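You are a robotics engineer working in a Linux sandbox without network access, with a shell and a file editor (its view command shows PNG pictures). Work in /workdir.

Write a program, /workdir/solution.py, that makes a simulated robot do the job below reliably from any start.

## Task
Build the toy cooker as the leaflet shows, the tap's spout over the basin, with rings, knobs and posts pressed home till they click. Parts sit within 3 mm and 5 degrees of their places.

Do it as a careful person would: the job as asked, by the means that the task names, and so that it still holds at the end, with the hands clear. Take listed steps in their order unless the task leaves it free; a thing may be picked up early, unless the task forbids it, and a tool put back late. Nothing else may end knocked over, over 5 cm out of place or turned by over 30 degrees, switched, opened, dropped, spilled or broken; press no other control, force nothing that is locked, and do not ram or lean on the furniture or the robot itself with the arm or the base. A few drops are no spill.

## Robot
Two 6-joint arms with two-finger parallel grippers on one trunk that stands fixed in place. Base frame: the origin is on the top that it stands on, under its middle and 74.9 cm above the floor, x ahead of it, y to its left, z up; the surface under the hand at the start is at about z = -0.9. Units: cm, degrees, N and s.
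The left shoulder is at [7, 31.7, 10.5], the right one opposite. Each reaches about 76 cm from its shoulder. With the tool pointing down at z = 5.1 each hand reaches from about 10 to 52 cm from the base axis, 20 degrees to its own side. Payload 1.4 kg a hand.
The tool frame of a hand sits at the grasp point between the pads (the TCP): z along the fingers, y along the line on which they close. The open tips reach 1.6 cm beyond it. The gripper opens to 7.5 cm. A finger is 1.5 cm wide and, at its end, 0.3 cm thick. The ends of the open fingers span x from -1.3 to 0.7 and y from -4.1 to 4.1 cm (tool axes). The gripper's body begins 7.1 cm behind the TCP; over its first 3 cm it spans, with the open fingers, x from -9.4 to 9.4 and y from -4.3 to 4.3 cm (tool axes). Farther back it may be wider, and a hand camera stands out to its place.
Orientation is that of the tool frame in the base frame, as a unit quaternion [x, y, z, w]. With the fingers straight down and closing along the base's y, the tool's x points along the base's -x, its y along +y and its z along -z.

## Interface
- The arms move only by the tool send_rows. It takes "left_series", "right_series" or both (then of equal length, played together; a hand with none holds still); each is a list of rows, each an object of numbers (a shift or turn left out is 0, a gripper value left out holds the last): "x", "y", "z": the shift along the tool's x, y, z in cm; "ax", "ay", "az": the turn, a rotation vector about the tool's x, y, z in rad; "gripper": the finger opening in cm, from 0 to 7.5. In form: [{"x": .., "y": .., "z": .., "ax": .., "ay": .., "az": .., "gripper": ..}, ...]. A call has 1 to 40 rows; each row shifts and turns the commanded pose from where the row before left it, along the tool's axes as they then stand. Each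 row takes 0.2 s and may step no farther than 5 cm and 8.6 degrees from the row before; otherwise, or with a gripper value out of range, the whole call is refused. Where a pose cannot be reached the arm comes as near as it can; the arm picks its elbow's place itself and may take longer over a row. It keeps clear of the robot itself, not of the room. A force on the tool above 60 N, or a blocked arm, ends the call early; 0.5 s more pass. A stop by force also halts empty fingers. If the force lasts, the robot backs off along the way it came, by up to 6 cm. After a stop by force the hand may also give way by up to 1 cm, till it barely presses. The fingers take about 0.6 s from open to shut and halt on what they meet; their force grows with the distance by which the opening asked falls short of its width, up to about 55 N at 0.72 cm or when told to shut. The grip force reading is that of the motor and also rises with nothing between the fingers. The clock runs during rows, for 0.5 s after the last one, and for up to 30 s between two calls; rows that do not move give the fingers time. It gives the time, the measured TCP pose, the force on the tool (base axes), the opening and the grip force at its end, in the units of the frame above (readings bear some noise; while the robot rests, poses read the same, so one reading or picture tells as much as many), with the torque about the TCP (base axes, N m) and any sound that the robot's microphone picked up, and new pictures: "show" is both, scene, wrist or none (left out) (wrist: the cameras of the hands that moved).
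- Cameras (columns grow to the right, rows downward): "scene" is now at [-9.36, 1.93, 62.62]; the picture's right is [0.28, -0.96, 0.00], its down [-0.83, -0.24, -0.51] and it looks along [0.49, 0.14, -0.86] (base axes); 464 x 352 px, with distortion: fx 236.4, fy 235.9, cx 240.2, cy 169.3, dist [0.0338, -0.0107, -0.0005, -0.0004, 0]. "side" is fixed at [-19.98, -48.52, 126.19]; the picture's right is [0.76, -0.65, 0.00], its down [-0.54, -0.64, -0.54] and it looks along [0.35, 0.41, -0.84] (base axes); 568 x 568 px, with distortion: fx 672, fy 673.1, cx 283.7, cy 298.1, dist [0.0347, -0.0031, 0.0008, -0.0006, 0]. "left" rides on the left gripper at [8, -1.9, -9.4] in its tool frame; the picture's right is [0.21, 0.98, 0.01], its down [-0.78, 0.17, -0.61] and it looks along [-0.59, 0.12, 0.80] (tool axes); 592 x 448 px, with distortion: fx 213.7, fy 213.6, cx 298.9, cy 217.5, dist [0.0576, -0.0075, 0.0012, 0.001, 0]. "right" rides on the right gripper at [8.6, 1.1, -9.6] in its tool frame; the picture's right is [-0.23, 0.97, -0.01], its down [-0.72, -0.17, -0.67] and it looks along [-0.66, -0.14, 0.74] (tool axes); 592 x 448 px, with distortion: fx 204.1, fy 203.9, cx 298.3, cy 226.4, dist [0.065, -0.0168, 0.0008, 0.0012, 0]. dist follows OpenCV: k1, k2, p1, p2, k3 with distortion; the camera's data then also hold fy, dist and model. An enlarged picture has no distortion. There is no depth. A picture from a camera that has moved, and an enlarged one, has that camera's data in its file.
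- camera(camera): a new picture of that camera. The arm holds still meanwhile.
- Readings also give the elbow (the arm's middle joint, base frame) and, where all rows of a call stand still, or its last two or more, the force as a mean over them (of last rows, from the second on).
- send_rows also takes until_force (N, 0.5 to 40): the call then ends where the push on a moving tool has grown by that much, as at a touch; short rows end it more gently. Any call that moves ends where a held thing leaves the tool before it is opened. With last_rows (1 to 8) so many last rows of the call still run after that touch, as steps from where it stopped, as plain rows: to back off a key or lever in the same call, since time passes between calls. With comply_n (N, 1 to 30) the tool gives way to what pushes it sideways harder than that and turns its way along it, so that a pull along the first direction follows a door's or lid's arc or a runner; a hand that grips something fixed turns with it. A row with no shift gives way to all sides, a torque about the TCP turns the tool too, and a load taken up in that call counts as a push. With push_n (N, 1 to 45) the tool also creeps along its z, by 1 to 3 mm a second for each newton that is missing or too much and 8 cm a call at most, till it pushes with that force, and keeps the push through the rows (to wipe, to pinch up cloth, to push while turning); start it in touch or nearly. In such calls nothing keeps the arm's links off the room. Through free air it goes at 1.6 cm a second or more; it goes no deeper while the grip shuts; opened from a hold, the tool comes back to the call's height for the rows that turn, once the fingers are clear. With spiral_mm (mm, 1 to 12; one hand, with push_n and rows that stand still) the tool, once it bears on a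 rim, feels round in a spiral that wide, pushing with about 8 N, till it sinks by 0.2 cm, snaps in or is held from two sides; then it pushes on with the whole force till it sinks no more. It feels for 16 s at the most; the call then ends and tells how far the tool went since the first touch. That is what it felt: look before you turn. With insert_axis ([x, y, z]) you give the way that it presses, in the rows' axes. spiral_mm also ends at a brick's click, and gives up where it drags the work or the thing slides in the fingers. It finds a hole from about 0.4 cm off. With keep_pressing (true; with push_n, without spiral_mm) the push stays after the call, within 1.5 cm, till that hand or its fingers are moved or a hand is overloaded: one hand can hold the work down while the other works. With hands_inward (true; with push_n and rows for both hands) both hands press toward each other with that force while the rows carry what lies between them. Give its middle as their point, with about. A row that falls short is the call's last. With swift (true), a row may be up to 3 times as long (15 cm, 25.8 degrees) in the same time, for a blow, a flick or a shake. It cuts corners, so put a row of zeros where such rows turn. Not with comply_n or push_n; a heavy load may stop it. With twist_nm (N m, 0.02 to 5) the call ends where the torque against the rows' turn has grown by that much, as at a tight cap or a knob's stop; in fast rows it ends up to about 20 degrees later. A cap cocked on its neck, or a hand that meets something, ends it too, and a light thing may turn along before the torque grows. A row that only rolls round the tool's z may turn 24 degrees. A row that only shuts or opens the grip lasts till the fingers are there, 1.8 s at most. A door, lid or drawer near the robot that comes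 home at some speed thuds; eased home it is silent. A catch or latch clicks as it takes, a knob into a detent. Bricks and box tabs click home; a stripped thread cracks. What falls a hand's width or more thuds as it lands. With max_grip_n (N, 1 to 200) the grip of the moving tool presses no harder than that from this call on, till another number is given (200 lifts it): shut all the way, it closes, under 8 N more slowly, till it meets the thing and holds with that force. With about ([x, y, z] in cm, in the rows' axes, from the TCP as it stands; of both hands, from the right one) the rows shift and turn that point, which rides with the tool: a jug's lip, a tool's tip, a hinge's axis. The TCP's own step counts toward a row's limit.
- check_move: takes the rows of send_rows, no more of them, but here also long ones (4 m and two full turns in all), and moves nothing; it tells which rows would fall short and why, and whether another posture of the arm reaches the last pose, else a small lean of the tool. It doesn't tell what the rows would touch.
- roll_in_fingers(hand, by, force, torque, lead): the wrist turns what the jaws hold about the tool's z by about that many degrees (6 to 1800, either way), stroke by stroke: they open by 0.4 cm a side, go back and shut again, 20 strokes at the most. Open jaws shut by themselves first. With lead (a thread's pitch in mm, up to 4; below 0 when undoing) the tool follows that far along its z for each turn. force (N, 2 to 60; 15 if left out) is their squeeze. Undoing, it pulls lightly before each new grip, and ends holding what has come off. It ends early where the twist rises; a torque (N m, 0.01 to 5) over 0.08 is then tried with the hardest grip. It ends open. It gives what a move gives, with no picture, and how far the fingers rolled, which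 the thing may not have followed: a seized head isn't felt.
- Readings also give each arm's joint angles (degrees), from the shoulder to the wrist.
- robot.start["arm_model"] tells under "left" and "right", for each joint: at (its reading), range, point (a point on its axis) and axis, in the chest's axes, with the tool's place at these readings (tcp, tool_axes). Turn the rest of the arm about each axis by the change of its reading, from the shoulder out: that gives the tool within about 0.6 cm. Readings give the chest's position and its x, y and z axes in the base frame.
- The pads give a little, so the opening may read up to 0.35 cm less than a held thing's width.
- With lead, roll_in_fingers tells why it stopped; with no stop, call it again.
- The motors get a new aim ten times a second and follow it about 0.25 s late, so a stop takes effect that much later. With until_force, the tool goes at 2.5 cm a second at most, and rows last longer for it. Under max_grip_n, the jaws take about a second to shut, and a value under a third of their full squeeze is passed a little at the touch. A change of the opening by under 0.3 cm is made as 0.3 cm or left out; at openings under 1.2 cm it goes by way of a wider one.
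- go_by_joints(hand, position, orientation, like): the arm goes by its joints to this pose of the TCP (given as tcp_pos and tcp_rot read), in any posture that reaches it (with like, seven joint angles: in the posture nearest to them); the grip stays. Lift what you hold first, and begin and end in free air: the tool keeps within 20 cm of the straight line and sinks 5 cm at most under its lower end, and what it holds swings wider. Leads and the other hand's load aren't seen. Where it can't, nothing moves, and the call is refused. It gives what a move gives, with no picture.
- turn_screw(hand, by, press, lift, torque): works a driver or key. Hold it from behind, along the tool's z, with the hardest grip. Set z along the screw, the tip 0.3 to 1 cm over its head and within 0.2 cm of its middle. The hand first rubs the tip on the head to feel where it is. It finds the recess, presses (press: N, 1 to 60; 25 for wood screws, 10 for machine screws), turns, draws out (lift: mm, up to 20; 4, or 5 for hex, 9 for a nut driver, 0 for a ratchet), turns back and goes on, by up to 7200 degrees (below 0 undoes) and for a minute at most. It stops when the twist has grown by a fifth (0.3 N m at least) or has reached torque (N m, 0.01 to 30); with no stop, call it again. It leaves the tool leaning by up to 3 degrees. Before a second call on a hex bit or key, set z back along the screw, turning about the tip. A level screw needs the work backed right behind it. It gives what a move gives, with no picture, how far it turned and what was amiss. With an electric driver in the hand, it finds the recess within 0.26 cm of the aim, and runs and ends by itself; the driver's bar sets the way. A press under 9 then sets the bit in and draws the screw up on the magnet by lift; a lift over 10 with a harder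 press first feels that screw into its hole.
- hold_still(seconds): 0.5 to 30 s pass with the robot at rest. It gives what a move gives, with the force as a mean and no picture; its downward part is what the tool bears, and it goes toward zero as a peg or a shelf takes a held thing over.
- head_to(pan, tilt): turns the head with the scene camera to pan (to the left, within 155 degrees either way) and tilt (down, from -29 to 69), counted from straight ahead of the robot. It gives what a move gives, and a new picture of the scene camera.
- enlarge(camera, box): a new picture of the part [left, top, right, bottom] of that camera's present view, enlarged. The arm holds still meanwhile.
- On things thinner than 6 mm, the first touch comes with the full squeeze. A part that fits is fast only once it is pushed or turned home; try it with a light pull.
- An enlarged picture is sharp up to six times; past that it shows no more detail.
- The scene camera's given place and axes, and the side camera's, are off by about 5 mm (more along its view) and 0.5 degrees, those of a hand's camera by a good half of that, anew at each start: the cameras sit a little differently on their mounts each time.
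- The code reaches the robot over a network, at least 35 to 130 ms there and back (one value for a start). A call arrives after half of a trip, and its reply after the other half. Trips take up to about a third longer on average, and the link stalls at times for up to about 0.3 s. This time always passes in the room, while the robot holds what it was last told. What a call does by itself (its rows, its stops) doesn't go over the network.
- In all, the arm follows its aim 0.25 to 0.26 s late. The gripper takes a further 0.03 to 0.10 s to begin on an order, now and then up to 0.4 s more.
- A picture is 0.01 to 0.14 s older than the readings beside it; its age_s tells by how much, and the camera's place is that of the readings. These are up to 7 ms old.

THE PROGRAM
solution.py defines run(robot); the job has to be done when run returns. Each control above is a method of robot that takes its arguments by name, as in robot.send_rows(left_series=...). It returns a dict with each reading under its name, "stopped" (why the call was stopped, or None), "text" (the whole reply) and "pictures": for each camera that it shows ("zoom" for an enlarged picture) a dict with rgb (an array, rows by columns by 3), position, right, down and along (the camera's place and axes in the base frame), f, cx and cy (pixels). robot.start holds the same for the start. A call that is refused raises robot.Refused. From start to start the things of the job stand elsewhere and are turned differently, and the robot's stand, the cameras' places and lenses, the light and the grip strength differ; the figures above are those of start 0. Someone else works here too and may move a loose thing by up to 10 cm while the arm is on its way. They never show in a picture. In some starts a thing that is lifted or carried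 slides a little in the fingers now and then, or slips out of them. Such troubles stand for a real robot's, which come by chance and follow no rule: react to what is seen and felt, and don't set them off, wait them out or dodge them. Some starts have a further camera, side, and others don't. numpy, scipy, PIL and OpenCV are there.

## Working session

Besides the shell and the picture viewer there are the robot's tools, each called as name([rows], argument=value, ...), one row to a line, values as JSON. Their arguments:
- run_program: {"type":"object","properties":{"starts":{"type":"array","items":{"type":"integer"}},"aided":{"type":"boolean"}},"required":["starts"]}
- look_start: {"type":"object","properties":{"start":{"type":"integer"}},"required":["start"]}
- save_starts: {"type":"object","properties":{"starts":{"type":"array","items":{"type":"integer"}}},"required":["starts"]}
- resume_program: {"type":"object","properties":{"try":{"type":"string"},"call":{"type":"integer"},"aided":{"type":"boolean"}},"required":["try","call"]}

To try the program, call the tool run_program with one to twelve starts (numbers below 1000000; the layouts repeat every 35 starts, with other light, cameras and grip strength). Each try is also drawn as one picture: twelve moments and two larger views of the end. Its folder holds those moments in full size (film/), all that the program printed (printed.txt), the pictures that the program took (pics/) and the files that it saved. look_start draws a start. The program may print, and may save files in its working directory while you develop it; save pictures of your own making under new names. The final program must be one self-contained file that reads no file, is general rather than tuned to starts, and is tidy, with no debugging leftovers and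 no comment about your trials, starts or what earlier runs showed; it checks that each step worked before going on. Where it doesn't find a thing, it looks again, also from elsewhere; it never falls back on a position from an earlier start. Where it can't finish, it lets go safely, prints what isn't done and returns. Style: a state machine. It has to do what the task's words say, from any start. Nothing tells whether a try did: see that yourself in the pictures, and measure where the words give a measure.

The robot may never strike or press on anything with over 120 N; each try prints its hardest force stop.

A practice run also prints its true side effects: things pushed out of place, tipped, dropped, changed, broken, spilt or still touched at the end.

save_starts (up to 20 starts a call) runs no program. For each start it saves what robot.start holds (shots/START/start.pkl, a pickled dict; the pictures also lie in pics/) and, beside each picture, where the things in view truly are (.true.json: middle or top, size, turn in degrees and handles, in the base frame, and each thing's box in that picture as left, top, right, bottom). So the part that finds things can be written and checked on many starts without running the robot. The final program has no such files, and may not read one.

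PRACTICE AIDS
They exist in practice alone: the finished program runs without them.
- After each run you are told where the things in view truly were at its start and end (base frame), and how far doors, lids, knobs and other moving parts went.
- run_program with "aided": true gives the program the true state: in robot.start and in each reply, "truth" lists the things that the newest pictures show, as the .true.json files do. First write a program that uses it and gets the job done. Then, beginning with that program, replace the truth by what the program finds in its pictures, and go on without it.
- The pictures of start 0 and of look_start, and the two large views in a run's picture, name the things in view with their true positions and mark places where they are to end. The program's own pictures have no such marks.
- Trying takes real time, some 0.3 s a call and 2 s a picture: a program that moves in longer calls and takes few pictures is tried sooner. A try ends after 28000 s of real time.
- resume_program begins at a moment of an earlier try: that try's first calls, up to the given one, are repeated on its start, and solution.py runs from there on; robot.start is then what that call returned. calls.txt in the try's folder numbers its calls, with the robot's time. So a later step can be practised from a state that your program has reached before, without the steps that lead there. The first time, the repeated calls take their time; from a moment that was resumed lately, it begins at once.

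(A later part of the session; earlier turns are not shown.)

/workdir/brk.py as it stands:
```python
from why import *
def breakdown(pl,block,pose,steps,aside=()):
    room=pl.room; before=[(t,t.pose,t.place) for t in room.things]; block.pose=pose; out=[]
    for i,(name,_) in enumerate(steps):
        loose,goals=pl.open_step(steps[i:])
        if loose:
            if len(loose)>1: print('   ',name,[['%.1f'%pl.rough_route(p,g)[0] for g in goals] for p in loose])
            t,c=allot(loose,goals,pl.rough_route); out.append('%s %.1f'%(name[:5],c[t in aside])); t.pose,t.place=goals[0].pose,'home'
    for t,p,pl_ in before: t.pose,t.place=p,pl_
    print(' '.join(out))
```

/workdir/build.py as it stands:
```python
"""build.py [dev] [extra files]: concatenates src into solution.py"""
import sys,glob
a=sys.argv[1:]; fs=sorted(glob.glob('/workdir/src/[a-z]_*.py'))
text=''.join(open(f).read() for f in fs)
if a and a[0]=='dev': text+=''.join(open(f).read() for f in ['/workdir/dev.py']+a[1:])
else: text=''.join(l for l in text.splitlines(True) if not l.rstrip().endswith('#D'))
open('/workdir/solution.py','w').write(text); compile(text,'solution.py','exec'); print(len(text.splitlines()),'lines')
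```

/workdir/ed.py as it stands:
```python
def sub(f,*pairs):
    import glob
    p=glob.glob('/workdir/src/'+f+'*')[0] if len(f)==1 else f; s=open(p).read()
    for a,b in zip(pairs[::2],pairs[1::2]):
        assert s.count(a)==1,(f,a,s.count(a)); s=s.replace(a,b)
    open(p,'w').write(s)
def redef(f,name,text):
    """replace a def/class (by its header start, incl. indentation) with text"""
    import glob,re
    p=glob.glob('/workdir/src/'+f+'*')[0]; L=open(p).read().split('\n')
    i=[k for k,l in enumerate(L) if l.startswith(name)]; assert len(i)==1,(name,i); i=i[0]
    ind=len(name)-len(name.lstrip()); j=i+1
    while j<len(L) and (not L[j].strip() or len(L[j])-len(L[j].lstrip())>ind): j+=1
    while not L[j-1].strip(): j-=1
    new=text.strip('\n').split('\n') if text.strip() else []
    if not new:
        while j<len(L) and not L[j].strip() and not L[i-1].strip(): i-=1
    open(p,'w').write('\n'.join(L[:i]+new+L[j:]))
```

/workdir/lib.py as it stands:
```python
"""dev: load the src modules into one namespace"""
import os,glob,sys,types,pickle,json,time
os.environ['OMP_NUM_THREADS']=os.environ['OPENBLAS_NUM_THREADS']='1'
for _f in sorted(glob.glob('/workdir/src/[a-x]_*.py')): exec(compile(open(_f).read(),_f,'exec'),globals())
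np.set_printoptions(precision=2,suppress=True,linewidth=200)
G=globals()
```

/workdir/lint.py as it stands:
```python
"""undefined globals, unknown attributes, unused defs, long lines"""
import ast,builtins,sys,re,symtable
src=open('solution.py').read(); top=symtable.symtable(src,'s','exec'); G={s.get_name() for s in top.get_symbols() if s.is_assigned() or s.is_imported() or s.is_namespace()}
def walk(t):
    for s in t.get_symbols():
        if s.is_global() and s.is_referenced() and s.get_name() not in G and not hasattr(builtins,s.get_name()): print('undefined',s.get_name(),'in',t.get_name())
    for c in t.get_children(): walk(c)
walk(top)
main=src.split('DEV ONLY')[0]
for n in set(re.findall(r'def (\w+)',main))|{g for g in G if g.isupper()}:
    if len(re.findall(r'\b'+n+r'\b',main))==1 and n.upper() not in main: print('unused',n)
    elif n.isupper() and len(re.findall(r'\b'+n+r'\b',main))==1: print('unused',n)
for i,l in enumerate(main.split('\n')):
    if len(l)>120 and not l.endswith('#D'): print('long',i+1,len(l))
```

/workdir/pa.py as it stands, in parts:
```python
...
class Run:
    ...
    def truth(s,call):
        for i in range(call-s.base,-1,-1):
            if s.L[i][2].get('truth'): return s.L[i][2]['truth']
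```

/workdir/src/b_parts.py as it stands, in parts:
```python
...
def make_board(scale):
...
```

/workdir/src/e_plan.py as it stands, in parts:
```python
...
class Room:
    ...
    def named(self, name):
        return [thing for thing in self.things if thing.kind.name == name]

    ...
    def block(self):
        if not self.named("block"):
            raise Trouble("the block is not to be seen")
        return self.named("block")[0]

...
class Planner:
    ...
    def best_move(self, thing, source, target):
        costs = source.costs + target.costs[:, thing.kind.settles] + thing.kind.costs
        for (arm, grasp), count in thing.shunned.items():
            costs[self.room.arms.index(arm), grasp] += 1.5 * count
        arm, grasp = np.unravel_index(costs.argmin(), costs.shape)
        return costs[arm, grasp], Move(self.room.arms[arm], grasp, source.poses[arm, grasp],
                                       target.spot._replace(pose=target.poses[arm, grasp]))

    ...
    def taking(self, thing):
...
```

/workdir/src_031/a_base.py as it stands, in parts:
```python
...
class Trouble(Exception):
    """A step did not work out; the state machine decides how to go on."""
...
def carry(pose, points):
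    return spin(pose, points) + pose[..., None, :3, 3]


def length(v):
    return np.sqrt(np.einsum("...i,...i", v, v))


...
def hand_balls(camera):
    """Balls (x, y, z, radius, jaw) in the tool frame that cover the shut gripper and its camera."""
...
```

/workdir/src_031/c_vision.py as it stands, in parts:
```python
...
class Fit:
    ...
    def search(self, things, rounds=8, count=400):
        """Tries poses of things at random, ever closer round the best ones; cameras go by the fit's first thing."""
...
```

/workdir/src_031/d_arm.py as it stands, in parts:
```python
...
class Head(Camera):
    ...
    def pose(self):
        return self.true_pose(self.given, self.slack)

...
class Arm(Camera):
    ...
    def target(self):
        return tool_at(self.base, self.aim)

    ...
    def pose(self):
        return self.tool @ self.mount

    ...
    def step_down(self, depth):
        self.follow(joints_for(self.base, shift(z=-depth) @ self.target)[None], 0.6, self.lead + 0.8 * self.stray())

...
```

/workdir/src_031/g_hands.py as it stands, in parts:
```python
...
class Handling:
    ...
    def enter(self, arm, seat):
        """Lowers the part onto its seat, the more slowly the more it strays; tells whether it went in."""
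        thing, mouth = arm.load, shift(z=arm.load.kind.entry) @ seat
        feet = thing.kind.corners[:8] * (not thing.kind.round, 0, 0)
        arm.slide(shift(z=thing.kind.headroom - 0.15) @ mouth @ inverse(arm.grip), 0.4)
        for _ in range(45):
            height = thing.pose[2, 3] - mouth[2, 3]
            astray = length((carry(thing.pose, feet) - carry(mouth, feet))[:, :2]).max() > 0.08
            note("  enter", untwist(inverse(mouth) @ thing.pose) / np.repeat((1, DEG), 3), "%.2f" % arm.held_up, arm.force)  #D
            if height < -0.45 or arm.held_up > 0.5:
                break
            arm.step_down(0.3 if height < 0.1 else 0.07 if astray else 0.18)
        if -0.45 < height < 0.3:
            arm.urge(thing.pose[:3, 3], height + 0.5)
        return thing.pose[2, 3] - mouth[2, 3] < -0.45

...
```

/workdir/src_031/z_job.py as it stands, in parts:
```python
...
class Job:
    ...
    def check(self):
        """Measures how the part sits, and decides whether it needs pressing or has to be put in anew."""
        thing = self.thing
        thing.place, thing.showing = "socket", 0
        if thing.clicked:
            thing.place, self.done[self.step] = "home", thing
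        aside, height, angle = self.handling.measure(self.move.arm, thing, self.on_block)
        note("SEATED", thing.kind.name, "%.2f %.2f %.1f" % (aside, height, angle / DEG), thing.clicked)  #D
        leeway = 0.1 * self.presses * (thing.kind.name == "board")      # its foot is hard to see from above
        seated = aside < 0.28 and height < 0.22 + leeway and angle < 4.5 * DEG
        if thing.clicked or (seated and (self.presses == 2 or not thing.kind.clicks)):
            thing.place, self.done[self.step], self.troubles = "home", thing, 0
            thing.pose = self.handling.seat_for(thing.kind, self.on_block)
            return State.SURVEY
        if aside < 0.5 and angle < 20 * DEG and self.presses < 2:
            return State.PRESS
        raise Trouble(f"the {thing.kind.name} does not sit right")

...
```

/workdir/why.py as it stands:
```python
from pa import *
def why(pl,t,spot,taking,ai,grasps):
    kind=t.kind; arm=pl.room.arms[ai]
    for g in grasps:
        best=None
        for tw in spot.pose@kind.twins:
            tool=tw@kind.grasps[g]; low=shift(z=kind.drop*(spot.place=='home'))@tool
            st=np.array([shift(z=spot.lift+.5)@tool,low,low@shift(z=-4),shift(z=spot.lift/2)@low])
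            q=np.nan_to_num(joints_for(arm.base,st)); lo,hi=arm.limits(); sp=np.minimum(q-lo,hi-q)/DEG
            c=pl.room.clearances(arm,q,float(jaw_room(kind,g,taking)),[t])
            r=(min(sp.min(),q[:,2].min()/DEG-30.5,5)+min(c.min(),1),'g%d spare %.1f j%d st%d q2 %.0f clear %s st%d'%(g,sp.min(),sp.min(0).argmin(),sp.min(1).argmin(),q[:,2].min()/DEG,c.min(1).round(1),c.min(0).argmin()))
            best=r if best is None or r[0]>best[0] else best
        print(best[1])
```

```bash
cd /workdir && ./py <<'E'
from ed import *
sub('e','''                                       target.spot._replace(pose=target.poses[arm, grasp]))''',
'''                                       target.spot._replace(pose=target.poses[arm, thing.kind.settles[grasp]]))''')
sub('g','''            astray = length((carry(thing.pose, feet) - carry(mouth, feet))[:, :2]).max() > 0.08
''','''            astray = length((carry(thing.pose, feet) - carry(mouth, feet))[:, :2]).max()
''','''            arm.step_down(0.3 if height < 0.1 else 0.07 if astray else 0.18)
''','''            if astray > 1.5:
                raise Trouble(f"the {thing.kind.name} does not get over its seat")
            arm.step_down(0.3 if height < 0.1 else 0.07 if astray > 0.08 else 0.18)
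''')
E
grep -h "SEATED board" runs/0{22,29,31}_*/notes.txt | awk '{print $5,$6,$7}' | tr '\n' ';'; echo; grep -n -E "SEATED board|CHOSE board|TROUBLE|== PRESS" runs/031_start111/notes.txt; grep -E "^\[(8[2-5][0-9]) .*measure" runs/031_start111/notes.txt | cut -c1-150
```

```text
0.02 0.08 0.4;0.02 0.05 0.3;0.08 0.12 0.7;0.05 0.01 0.8;0.08 0.09 0.6;0.07 0.26 0.6;0.04 0.08 0.1;0.03 0.11 0.3;0.02 0.38 0.4;0.06 0.06 0.2;0.08 0.09 0.6;0.25 0.46 1.1;0.13 0.31 0.9;0.11 0.26 0.7;0.03 0.07 0.1;0.04 0.08 0.2;0.14 -0.10 1.3;0.10 -0.07 0.9;0.08 0.22 0.5;0.04 0.07 0.2;0.08 0.33 0.4;0.05 0.11 0.5;0.03 0.05 0.2;0.09 -0.35 1.4;0.03 0.15 0.5;0.08 0.27 0.8;0.08 0.12 0.9;0.07 0.27 0.7;0.06 0.02 0.3;0.10 -0.02 1.1;0.01 0.17 0.4;0.02 0.11 0.6;0.03 -0.09 0.5;0.07 0.20 0.4;0.04 0.11 0.5;0.06 -0.26 0.9;0.40 0.28 1.4;0.47 0.40 1.4;0.47 0.41 1.4;0.11 -0.46 1.3;0.02 0.09 0.4;0.02 0.05 0.5;0.04 0.12 0.5;0.02 0.15 0.4;0.01 0.06 0.2;
502:[737 123] CHOSE board 3.5 right 93 home tilt 55
553:[815 128] SEATED board 0.40 0.28 1.4 False
554:[815 128] == PRESS
561:[837 129] SEATED board 0.47 0.40 1.4 False
562:[837 129] == PRESS
569:[858 131] SEATED board 0.47 0.41 1.4 False
570:[858 131] TROUBLE the board does not sit right
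576:[868 131] CHOSE board 3.8 right 72 home tilt 34
617:[930 135] SEATED board 0.11 -0.46 1.3 False
[837 129] measure q 0.55 0.81 n 81 379 blk [-0.14  0.17 -0.05 -0.02 -0.01 -0.04] part [-0.17  0.23  0.08  0.16 -0.23  0.11]
[837 129] measure q 0.53 0.77 n 92 382 blk [-0.13  0.16 -0.04 -0.01  0.   -0.02] part [ 0.21  0.13  0.13 -0.65 -4.63  0.27]
[858 130] measure q 0.55 0.74 n 82 386 blk [ 0.1  -0.01 -0.04 -0.03 -0.04 -0.38] part [ 0.08 -0.05 -0.03 -0.04 -0.05 -0.13]
[858 130] measure q 0.51 0.78 n 82 250 blk [ 0.08  0.04 -0.09 -0.01 -0.04 -0.48] part [-0.37  0.07 -0.71  3.33 11.47  0.49]
```

```bash
cd /workdir && ./py <<'E'
from ed import *
sub('z','''        leeway = 0.1 * self.presses * (thing.kind.name == "board")      # its foot is hard to see from above
        seated = aside < 0.28 and height''','''        leeway = 0.14 * self.presses * (thing.kind.name == "board")     # its foot is hard to see from above
        seated = aside < 0.28 + leeway and height''','if aside < 0.5 and angle < 20','if aside < 0.5 + leeway and angle < 20')
E
cat > r.py <<'E'
RESUME='/workdir/runs/031_start106/st/0746_CHOOSE.pkl'
def STOP(job): return job.troubles>3
E
python3 build.py dev r.py
```

```text
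2730 lines
```

resume_program(try="031_start106", call=746, aided=true)

```text
start 106: the program ran to its end; ended at 1305 s after 140 calls; force stops 0; side effects: none; picture: runs/032_start106/film.png
truly, at the start (base frame, cm): toy cooker block middle [33.9, 31.9, 3.7], turned -81.0 degrees; toy sink basin middle [24.0, 1.6, 0.9], turned -149.0 degrees; toy tap middle [56.9, 11.7, 0.4], turned 67.0 degrees; tiled back board middle [67.5, 39.2, 5.7], turned 3.0 degrees; red toy plank middle [25.3, -10.6, 0.4], turned 35.0 degrees; toy hob ring middle [5.7, 15.0, 0.3], turned 80.0 degrees; toy hob ring middle [39.8, 8.3, 0.3], turned -36.0 degrees; red toy knob middle [11.1, 19.5, 0.6], turned -32.0 degrees; red toy knob middle [15.5, 15.0, 0.6], turned 177.0 degrees; blue toy knob middle [12.3, 7.6, 0.6], turned -139.0 degrees; grooved post middle [76.4, 44.7, 7.8], turned 3.0 degrees; grooved post middle [58.2, 43.7, 7.8], turned -180.0 degrees; leaflet middle [49.4, -16.3, 12.3], turned -157.0 degrees; pencil case middle [15.3, -41.7, 2.7], turned -160.0 degrees; parts rest middle [67.4, 41.8, 0.7], turned -177.0 degrees
truly, at the end (base frame, cm): toy cooker block middle [29.7, 39.6, 3.7], turned -141.0 degrees; toy sink basin middle [23.4, 35.4, 6.0], turned -66.0 degrees; toy tap middle [25.5, 32.7, 8.2], turned -141.0 degrees; tiled back board middle [62.1, 28.6, -0.2], turned 7.0 degrees; red toy plank middle [25.3, -10.6, 0.4], turned 35.0 degrees; toy hob ring middle [31.6, 40.7, 7.3], turned 89.0 degrees; toy hob ring middle [37.3, 45.3, 7.3], turned -13.0 degrees; red toy knob middle [27.3, 46.0, 7.6], turned 96.0 degrees; red toy knob middle [33.0, 50.6, 7.6], turned -54.0 degrees; blue toy knob middle [19.8, 40.0, 7.6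], turned 11.0 degrees; grooved post middle [24.4, 26.0, 11.8], turned 38.0 degrees; grooved post middle [44.2, 41.8, 11.8], turned -141.0 degrees
place: stopped in row 7 (left hand): the held thing left the tool; the commanded pose is now the measured o
nudge: the board lay out of reach
nudge: the board lay out of reach
nudge: the board lay out of reach
```

```bash
cd /workdir && ./nt 032_start106 | cut -c1-150 | head -60
```

```text
[746 2] CHOSE post 16.0 left 27 table tilt 74
[766 3] rest stays 0.86 161 [0.08 0.1 -0.02 -0.01 -0.03 0.09]
[781 4] review tap 0.66 0.67
[781 4] review basin 0.74 0.76
[781 4] CHOSE post 1.3 left 10 home tilt 25
[834 7] SEATED post 0.03 -0.02 0.1 True
[839 7] review tap 0.65 0.67
[839 7] review basin 0.73 0.76
[839 7] CHOSE board 2.5 left 87 home tilt 48
[859 9] rest stays 0.81 254 [-0.03 -0. 0.1 0. -0.04 -0.05]
[860 9] STOPPED stopped in row 7 (left hand): the held thing left the tool; the commanded pose is now the measured one
[860 9] TROUBLE stopped in row 7 (left hand): the held thing left the tool; the commanded pose is now the measured one
[873 9] FOUND board [62.53 28.24] 0.62 [0. 1. 0.]
[874 10] review tap 0.69 0.67
[874 10] review basin 0.73 0.76
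[874 10] TROUBLE the board lay out of reach
[879 10] recall board 0.62
[879 11] FOUND board [62.56 28.25] 0.62 [0. 1. 0.]
[880 11] review tap 0.67 0.69
[880 11] review basin 0.74 0.76
[880 12] TROUBLE the board lay out of reach
[885 12] recall board 0.57
[885 12] FOUND board [63.12 28.33] 0.57 [0. 1. 0.]
[886 13] review tap 0.67 0.69
[886 13] review basin 0.73 0.76
[886 13] TROUBLE the board lay out of reach
```

View /workdir/runs/032_start106/film.png

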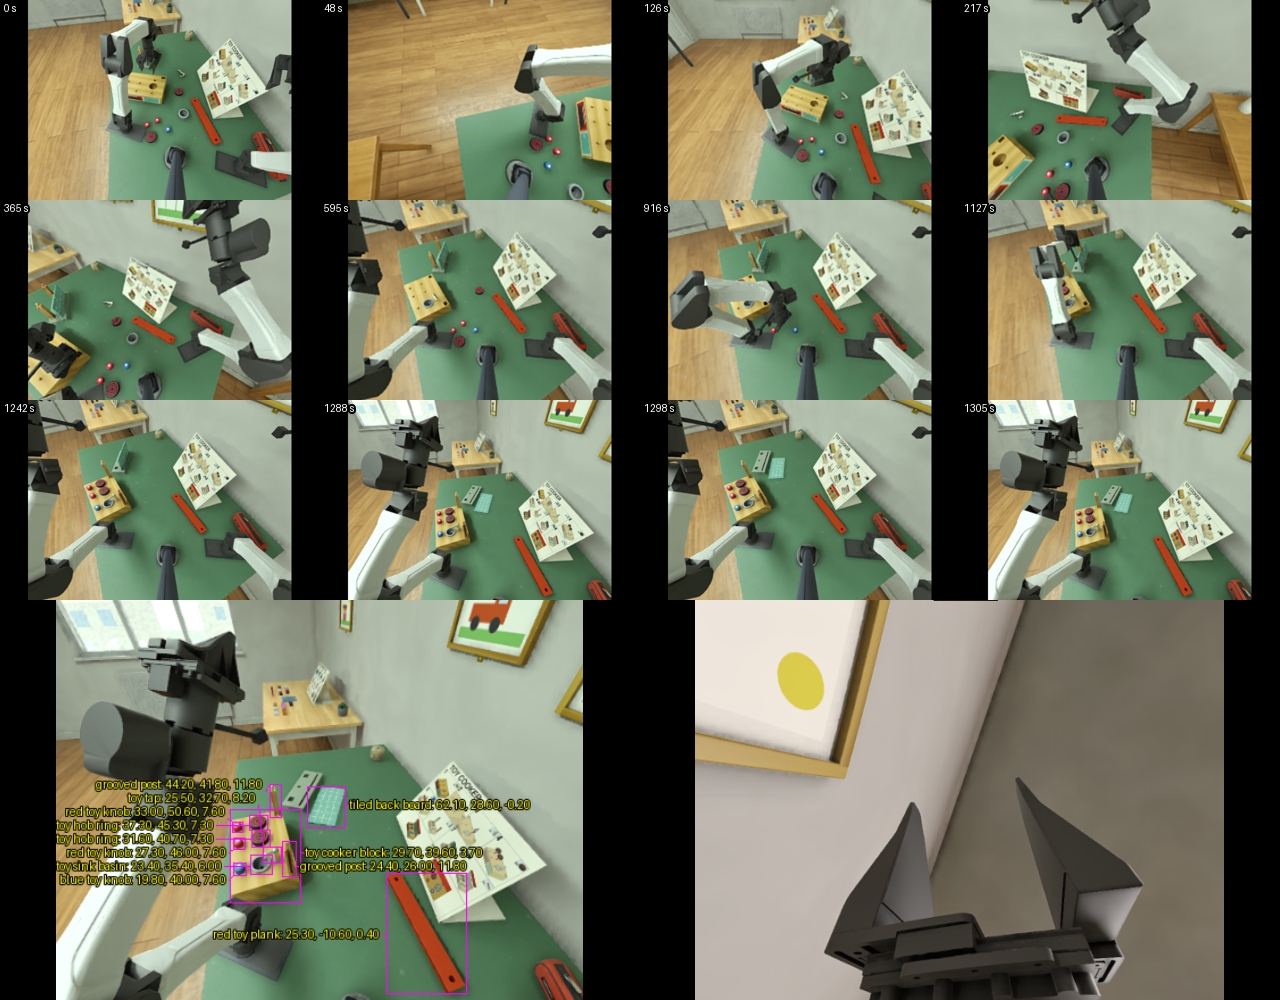

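```bash
cd /workdir && grep -E "^\[8(4[0-9]|5[0-9]|6[0-2]) " runs/032_start106/notes.txt | cut -c1-150; ./py <<'E'
from pa import *
R=Run('032_start106')
for c in range(853,862):
    n,k,r=R.L[c-R.base]
    tr=[(t['centre'],t.get('yaw')) for t in r.get('truth') or [] if 'board' in t['name']]
    print(c,n,len(k.get('left_series',[])),k.get('max_grip_n'),r.get('time'),r.get('left_tcp_pos'),r.get('left_grip_width'),r.get('left_finger_force'),r.get('left_contact_force'),r.get('heard'),tr)
print(R.L[860-R.base][2]['stopped'])
print([np.round(list(x.values()),2).tolist() for x in R.L[860-R.base][1]['left_series']][:8])
E
./mc 2 500 032_start106:858,859 2>/dev/null || ./mc 2 500 032_106:858,859
```

```text
[844 8] locate board q 0.84 c 0.33 [-0.23 -0.14  0.08 -0.04  0.03  0.03] ['0.84']
[850 8] locate board q 0.60 c 0.39 [ 0.11  0.03 -0.04 -0.03  0.07  0.04] ['0.60']
[854 8] at grasp [ 0.4   0.1   0.22 -0.31  0.25 -0.08]
[855 8] width 0.57 0.64 [ 0.36 -0.04  0.2  -0.25  0.15 -0.09]
[859 9] rest stays 0.81 254 [-0.03 -0.    0.1   0.   -0.04 -0.05]
[859 9] == PLACE
[860 9] STOPPED stopped in row 7 (left hand): the held thing left the tool; the commanded pose is now the measured one
[860 9] TROUBLE stopped in row 7 (left hand): the held thing left the tool; the commanded pose is now the measured one
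[860 9] == RECOVER
853 send_rows 2 None 1258.5 [62.7, 39.08, 8.76] 3.04 0.1 [8.8, 1.8, 1.6] None [([67.5, 39.2, 5.7], 3.0)]
854 send_rows 2 None 1259.5 [62.42, 39.01, 8.26] 3.04 0.0 [-1.0, -1.3, -2.1] None [([67.5, 39.2, 5.7], 3.0)]
855 send_rows 2 200 1260.8 [62.45, 38.8, 8.3] 0.57 60.0 [1.8, 0.0, -0.3] None [([67.5, 39.2, 5.7], 3.0)]
856 send_rows 7 None 1262.8 [62.27, 38.87, 9.72] 0.57 60.4 [-3.4, -1.4, -2.6] None [([67.3, 39.1, 7.0], 3.0)]
857 send_rows 5 None 1264.3 [61.97, 38.71, 11.41] 0.57 60.1 [-1.6, -0.3, -2.4] None [([66.9, 39.1, 8.5], 3.0)]
858 camera 0 None None None None None None None [([66.9, 39.1, 8.5], 3.0)]
859 enlarge 0 None None None None None None None [([66.9, 39.1, 8.5], 3.0)]
860 send_rows 19 None 1267.2 [54.1, 32.98, 20.31] 0.0 42.0 [-0.4, 0.7, -0.5] None [([62.1, 28.6, -0.2], 7.0)]
861 send_rows 2 200 1268.1 [54.09, 32.98, 20.31] 0.0 41.1 [0.2, 0.5, 0.0] None [([62.1, 28.6, -0.2], 7.0)]
stopped in row 7 (left hand): the held thing left the tool; the commanded pose is now the measured one
[[-0.03, -0.32, -0.52, -0.01, 0.01, -0.01], [-0.04, -0.62, -1.06, -0.01, 0.01, -0.02], [0.03, -0.87, -1.62, -0.02, 0.01, -0.02], [0.19, -1.04, -2.22, -0.03, 0.02, -0.03], [0.35, -0.87, -2.27, -0.03, 0.01, -0.03], [0.5, -0.69, -2.3, -0.03, 0.01, -0.03], [0.64, -0.49, -2.32, -0.03, 0.01, -0.03], [0.75, -0.28, -2.32, -0.03, 0.01, -0.03]]
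```

View /workdir/v/a.png

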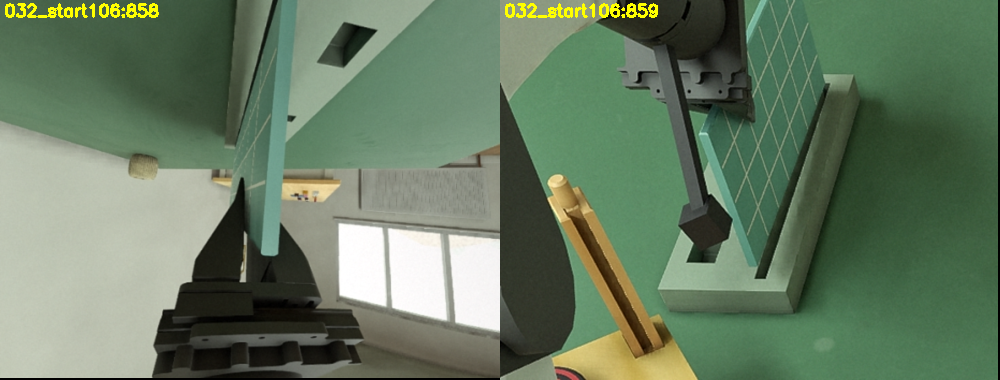

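```bash
cd /workdir && ./py <<'E'
import glob,re,numpy as np
tot=0
for f in sorted(glob.glob('/workdir/runs/0[123][12689]_*/notes.txt')):
    if f.split('/')[3][:3] not in('016','018','022','029','031'): continue
    name=None; state=None; k=0; last=None
    for l in open(f):
        if 'CHOSE' in l: name=l.split('CHOSE')[1].strip()
        if '== ' in l:
            state=l.split()[-1]; k=0; tot+=state=='PLACE'
        m=re.search(r'^\[(\d+) .*measure q (\S+) (\S+).*blk \[(.*?)\] part \[(.*?)\]',l)
        if m and state=='PLACE':
            k+=1; p=np.array(m[5].split(),float)
            if (np.linalg.norm(p[:3])>0.6 or np.linalg.norm(p[3:5])>9) and float(m[3])>0.55: print(f.split('/')[3],m[1],name,k,m[2],m[3],p.round(1))
print(tot)
from lib import *
k=make_board(1); print(k.grasps[87][:3,3],k.costs[87])
E
```

```text
018_start40 1295 basin 2.2 right 7 home tilt 10 7 0.82 0.72 [  0.3   0.1   0.1   7.2 -20.4   0.5]
022_start86 124 basin 1.6 left 2 home tilt 16 4 0.80 0.85 [  0.1  -0.1   0.1  -6.8 -10.4  -0. ]
580
[-5.1   0.    8.67] 2.0777777777777775
```

```bash
cd /workdir && python3 build.py dev >/dev/null; python3 - <<'E' > tmp/list.txt
import glob
best={}
for d in sorted(glob.glob('/workdir/runs/0*')):
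    n=d.split('/')[-1]
    if n[:3] in('015','016','018','022','029','031') and glob.glob(d+'/st/*ARRANGE*'): best[int(n.split('start')[1])%35]=n
print('\n'.join(best[k] for k in sorted(best) if k not in (1,33)))
E
wc -l tmp/list.txt; echo "OMP_NUM_THREADS=1 xargs -P2 -n1 python3 treal.py < tmp/list.txt > tmp/tr.txt 2>&1" > trall; bash trall; sort -n tmp/tr.txt
```

```text
33 tmp/list.txt
Still running in the background as job /tmp/bash_jobs.1000/28e3f425327e (pid 15789).
```

```bash
cd /workdir && sort -n tmp/tr.txt | cut -c1-130
```

```text
 0/105 133>53 l(  0, -4, 30) far0     L2 Lt13 L2 L2 L2 L2 Rt8 L2 L1 L1 L7 81s
 2/107  74>49 r( -8,  0,-30)re. far0  R1 Lt11 L3 R3 L2 L2 R2 L2 L3 R3 R3 239s
 3/108  36 far1                       R1 R7 R2 R2 R2 R2 R2 L1 L2 L2 R3 9s
 4/109 125>47 l(  0, -4, 75)ri. far0  L2 Ls10 R3 L2 L2 L2 R3 L1 L1 L1 Rt7 54s
 5/110  43 far0                       R1 Lt14 R2 R2 R2 R2 R2 L1 L4 L2 R2 13s
 6/111  51 far0                       R1 Lt18 R2 R3 L2 R2 L2 L1 R4 R3 R2 48s
 7/112 169>51 l( -4,  0, 60)ba. far0  L1 Lt17 L6 L2 L2 L2 L2 L1 L3 L2 L2 218s
 8/43   34 far0                       R4 L3 R2 L2 L2 L2 L2 L0 L2 L3 R3 9s
 9/44  112>44 l(  0,  0, 45) far0     L1 Lt16 L2 L2 L2 R6 L2 L1 L1 L2 L3 82s
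10/115  62>56 l( -8,  0, 30) far0     L2 Ls7 R2 R2 R2 R4 R8 L2 L1 L3 Rt8 199s
11/46  106 far0                       R2 **tap L3 R5 L2 L3 L2 L1 L2 L4 L3 74s
12/117  34 far0                       R1 Ls8 R2 R2 R2 R2 R2 L3 L1 L2 R2 11s
13/48  104>40 l(  0, -4, 60) far0     R2 Ls12 R2 R2 R2 R2 L3 L1 L1 L3 R2 51s
14/119  57>46 l(  0,  0, 75) far0     R3 Lt16 R2 L2 R4 L3 L3 L1 L2 L1 R3 58s
15/50  113>51 l(  0,  0, 45)pl. far0  L1 Lt14 L2 R5 L2 R3 R3 L1 L2 L2 L6 54s
16/86   47 far0                       L2 L9 L2 L2 R2 R6 R3 L1 L1 L1 Rt7 51s
17/52   37 far0                       R2 Lt12 R2 R3 R2 R2 R2 R1 R2 R1 R2 12s
18/88  164>41 l(  8, -8,-75)rire.. far0 L1 Ls8 L2 L2 L2 L3 L2 L1 L1 L2 L3 75s
19/54  139>37 l(  8, -4, 60) far0     L1 Ls10 L5 L2 L4 L3 L2 L1 L1 L1 L2 56s
20/55  138>39 r(  8,  8,-45)bata.. far0 R1 Rt14 R2 R2 R2 R2 R2 R1 L1 R1 R2 73s
21/91   40 far0                       R2 L8 R2 L2 L2 R2 R2 L1 L1 L3 R5 10s
22/92   46 far0                       R2 Lt16 L2 R3 L3 R2 R2 L1 L2 L2 R4 37s
23/58  111>43 l(-12,  0,-30) far0     R1 Ls8 L2 R3 L2 R4 R3 L2 L1 L4 R3 76s
24/59   73>48 r(-12,  4, -0)ri. far0  R1 Rt15 R2 R2 R2 R3 R2 L1 R2 L3 R3 53s
25/60   39 far0                       R1 Rt14 R2 R2 R2 R2 R2 L1 L3 L1 R2 12s
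26/131  45 far0                       R1 Rs8 R2 R2 R2 R2 R2 L1 R2 L2 R7 13s
27/62   41 far0                       L2 Ls9 L2 R6 L2 L2 L2 L2 L1 L1 L3 10s
28/63   61>40 l(-16, -4, 75) far0     R1 Lt13 R2 R2 R2 R2 R2 L2 L2 L4 R2 54s
29/64  110>50 r(-16, -4, 15)ribata... far0 R1 Lt13 R3 R3 L2 R2 R2 L1 L2 L2 R3 203s
30/65  174>114 l( -8, -8,-45)re. far0 L1 **tap L2 L2 L2 L2 L2 L3 L1 L6 R4 249s
31/66   47 far0                       R1 Ls9 R3 L2 R2 R3 R3 L1 L7 L1 R2 37s
32/67   56>44 r(  0,  4, -0)ta. far0  R1 Rt14 R2 R2 R2 R2 R2 R2 L2 R2 R3 52s
34/139  49 far2                       R3 Lt17 L3 L2 L3 L2 L2 L1 L4 L1 L2 41s
```

```bash
cd /workdir && ./py <<'E'
from brk import *
for d,c in (('018_start46',178),('016_start65',106)):
    R=Run(d); j=R.job(c); room=j.room; pl=j.planner
    for t in room.things: t.shunned=Counter()
    for a in room.arms: a.hand=hand_balls(a.given_mount[:3,3])
    t=room.named('tap')[0]; print(t.middle,t.pose[2,:3],[ (x['centre'],x['yaw'],x['size']) for x in R.truth(0) if 'tap' in x['name']], room.block.pose[:3,3], room.named('rest')[0].pose[:3,3], room.named('leaflet')[0].pose[:3,3])
    tb=pl.taking(t); print(np.isfinite(tb.costs).sum(1),tb.costs.min(), room.heights.max(), np.argwhere(room.heights>0).mean(0)+room.CORNER[:2])
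E
```

```text
[46.77 77.81  1.85] [ 0.   -1.   -0.05] [([23.2, 63.4, 0.1], -54.0, [1.9, 4.8, 6.7])] [28.39 19.82  6.25] [20.05 43.76 -0.53] [57.36 17.47 -0.52]
[0 0] inf 15.0 [ 70.78 -38.39]
[75.42 72.8   0.54] [0.   0.79 0.62] [([36.8, 65.9, 1.6], 103.0, [1.9, 5.0, 6.9])] [39.67 23.24  6.2 ] [47.24 54.45 -0.76] [68.06 25.81 -0.81]
[0 0] inf 12.0 [ 66.68 -11.21]
```

```bash
cd /workdir && python3 build.py dev && python3 lint.py | tail -5; rm -rf src_033; cp -r src src_033
```

```text
2728 lines
undefined STOP in snapshot
undefined RESUME in run
undefined PATCH in run
```

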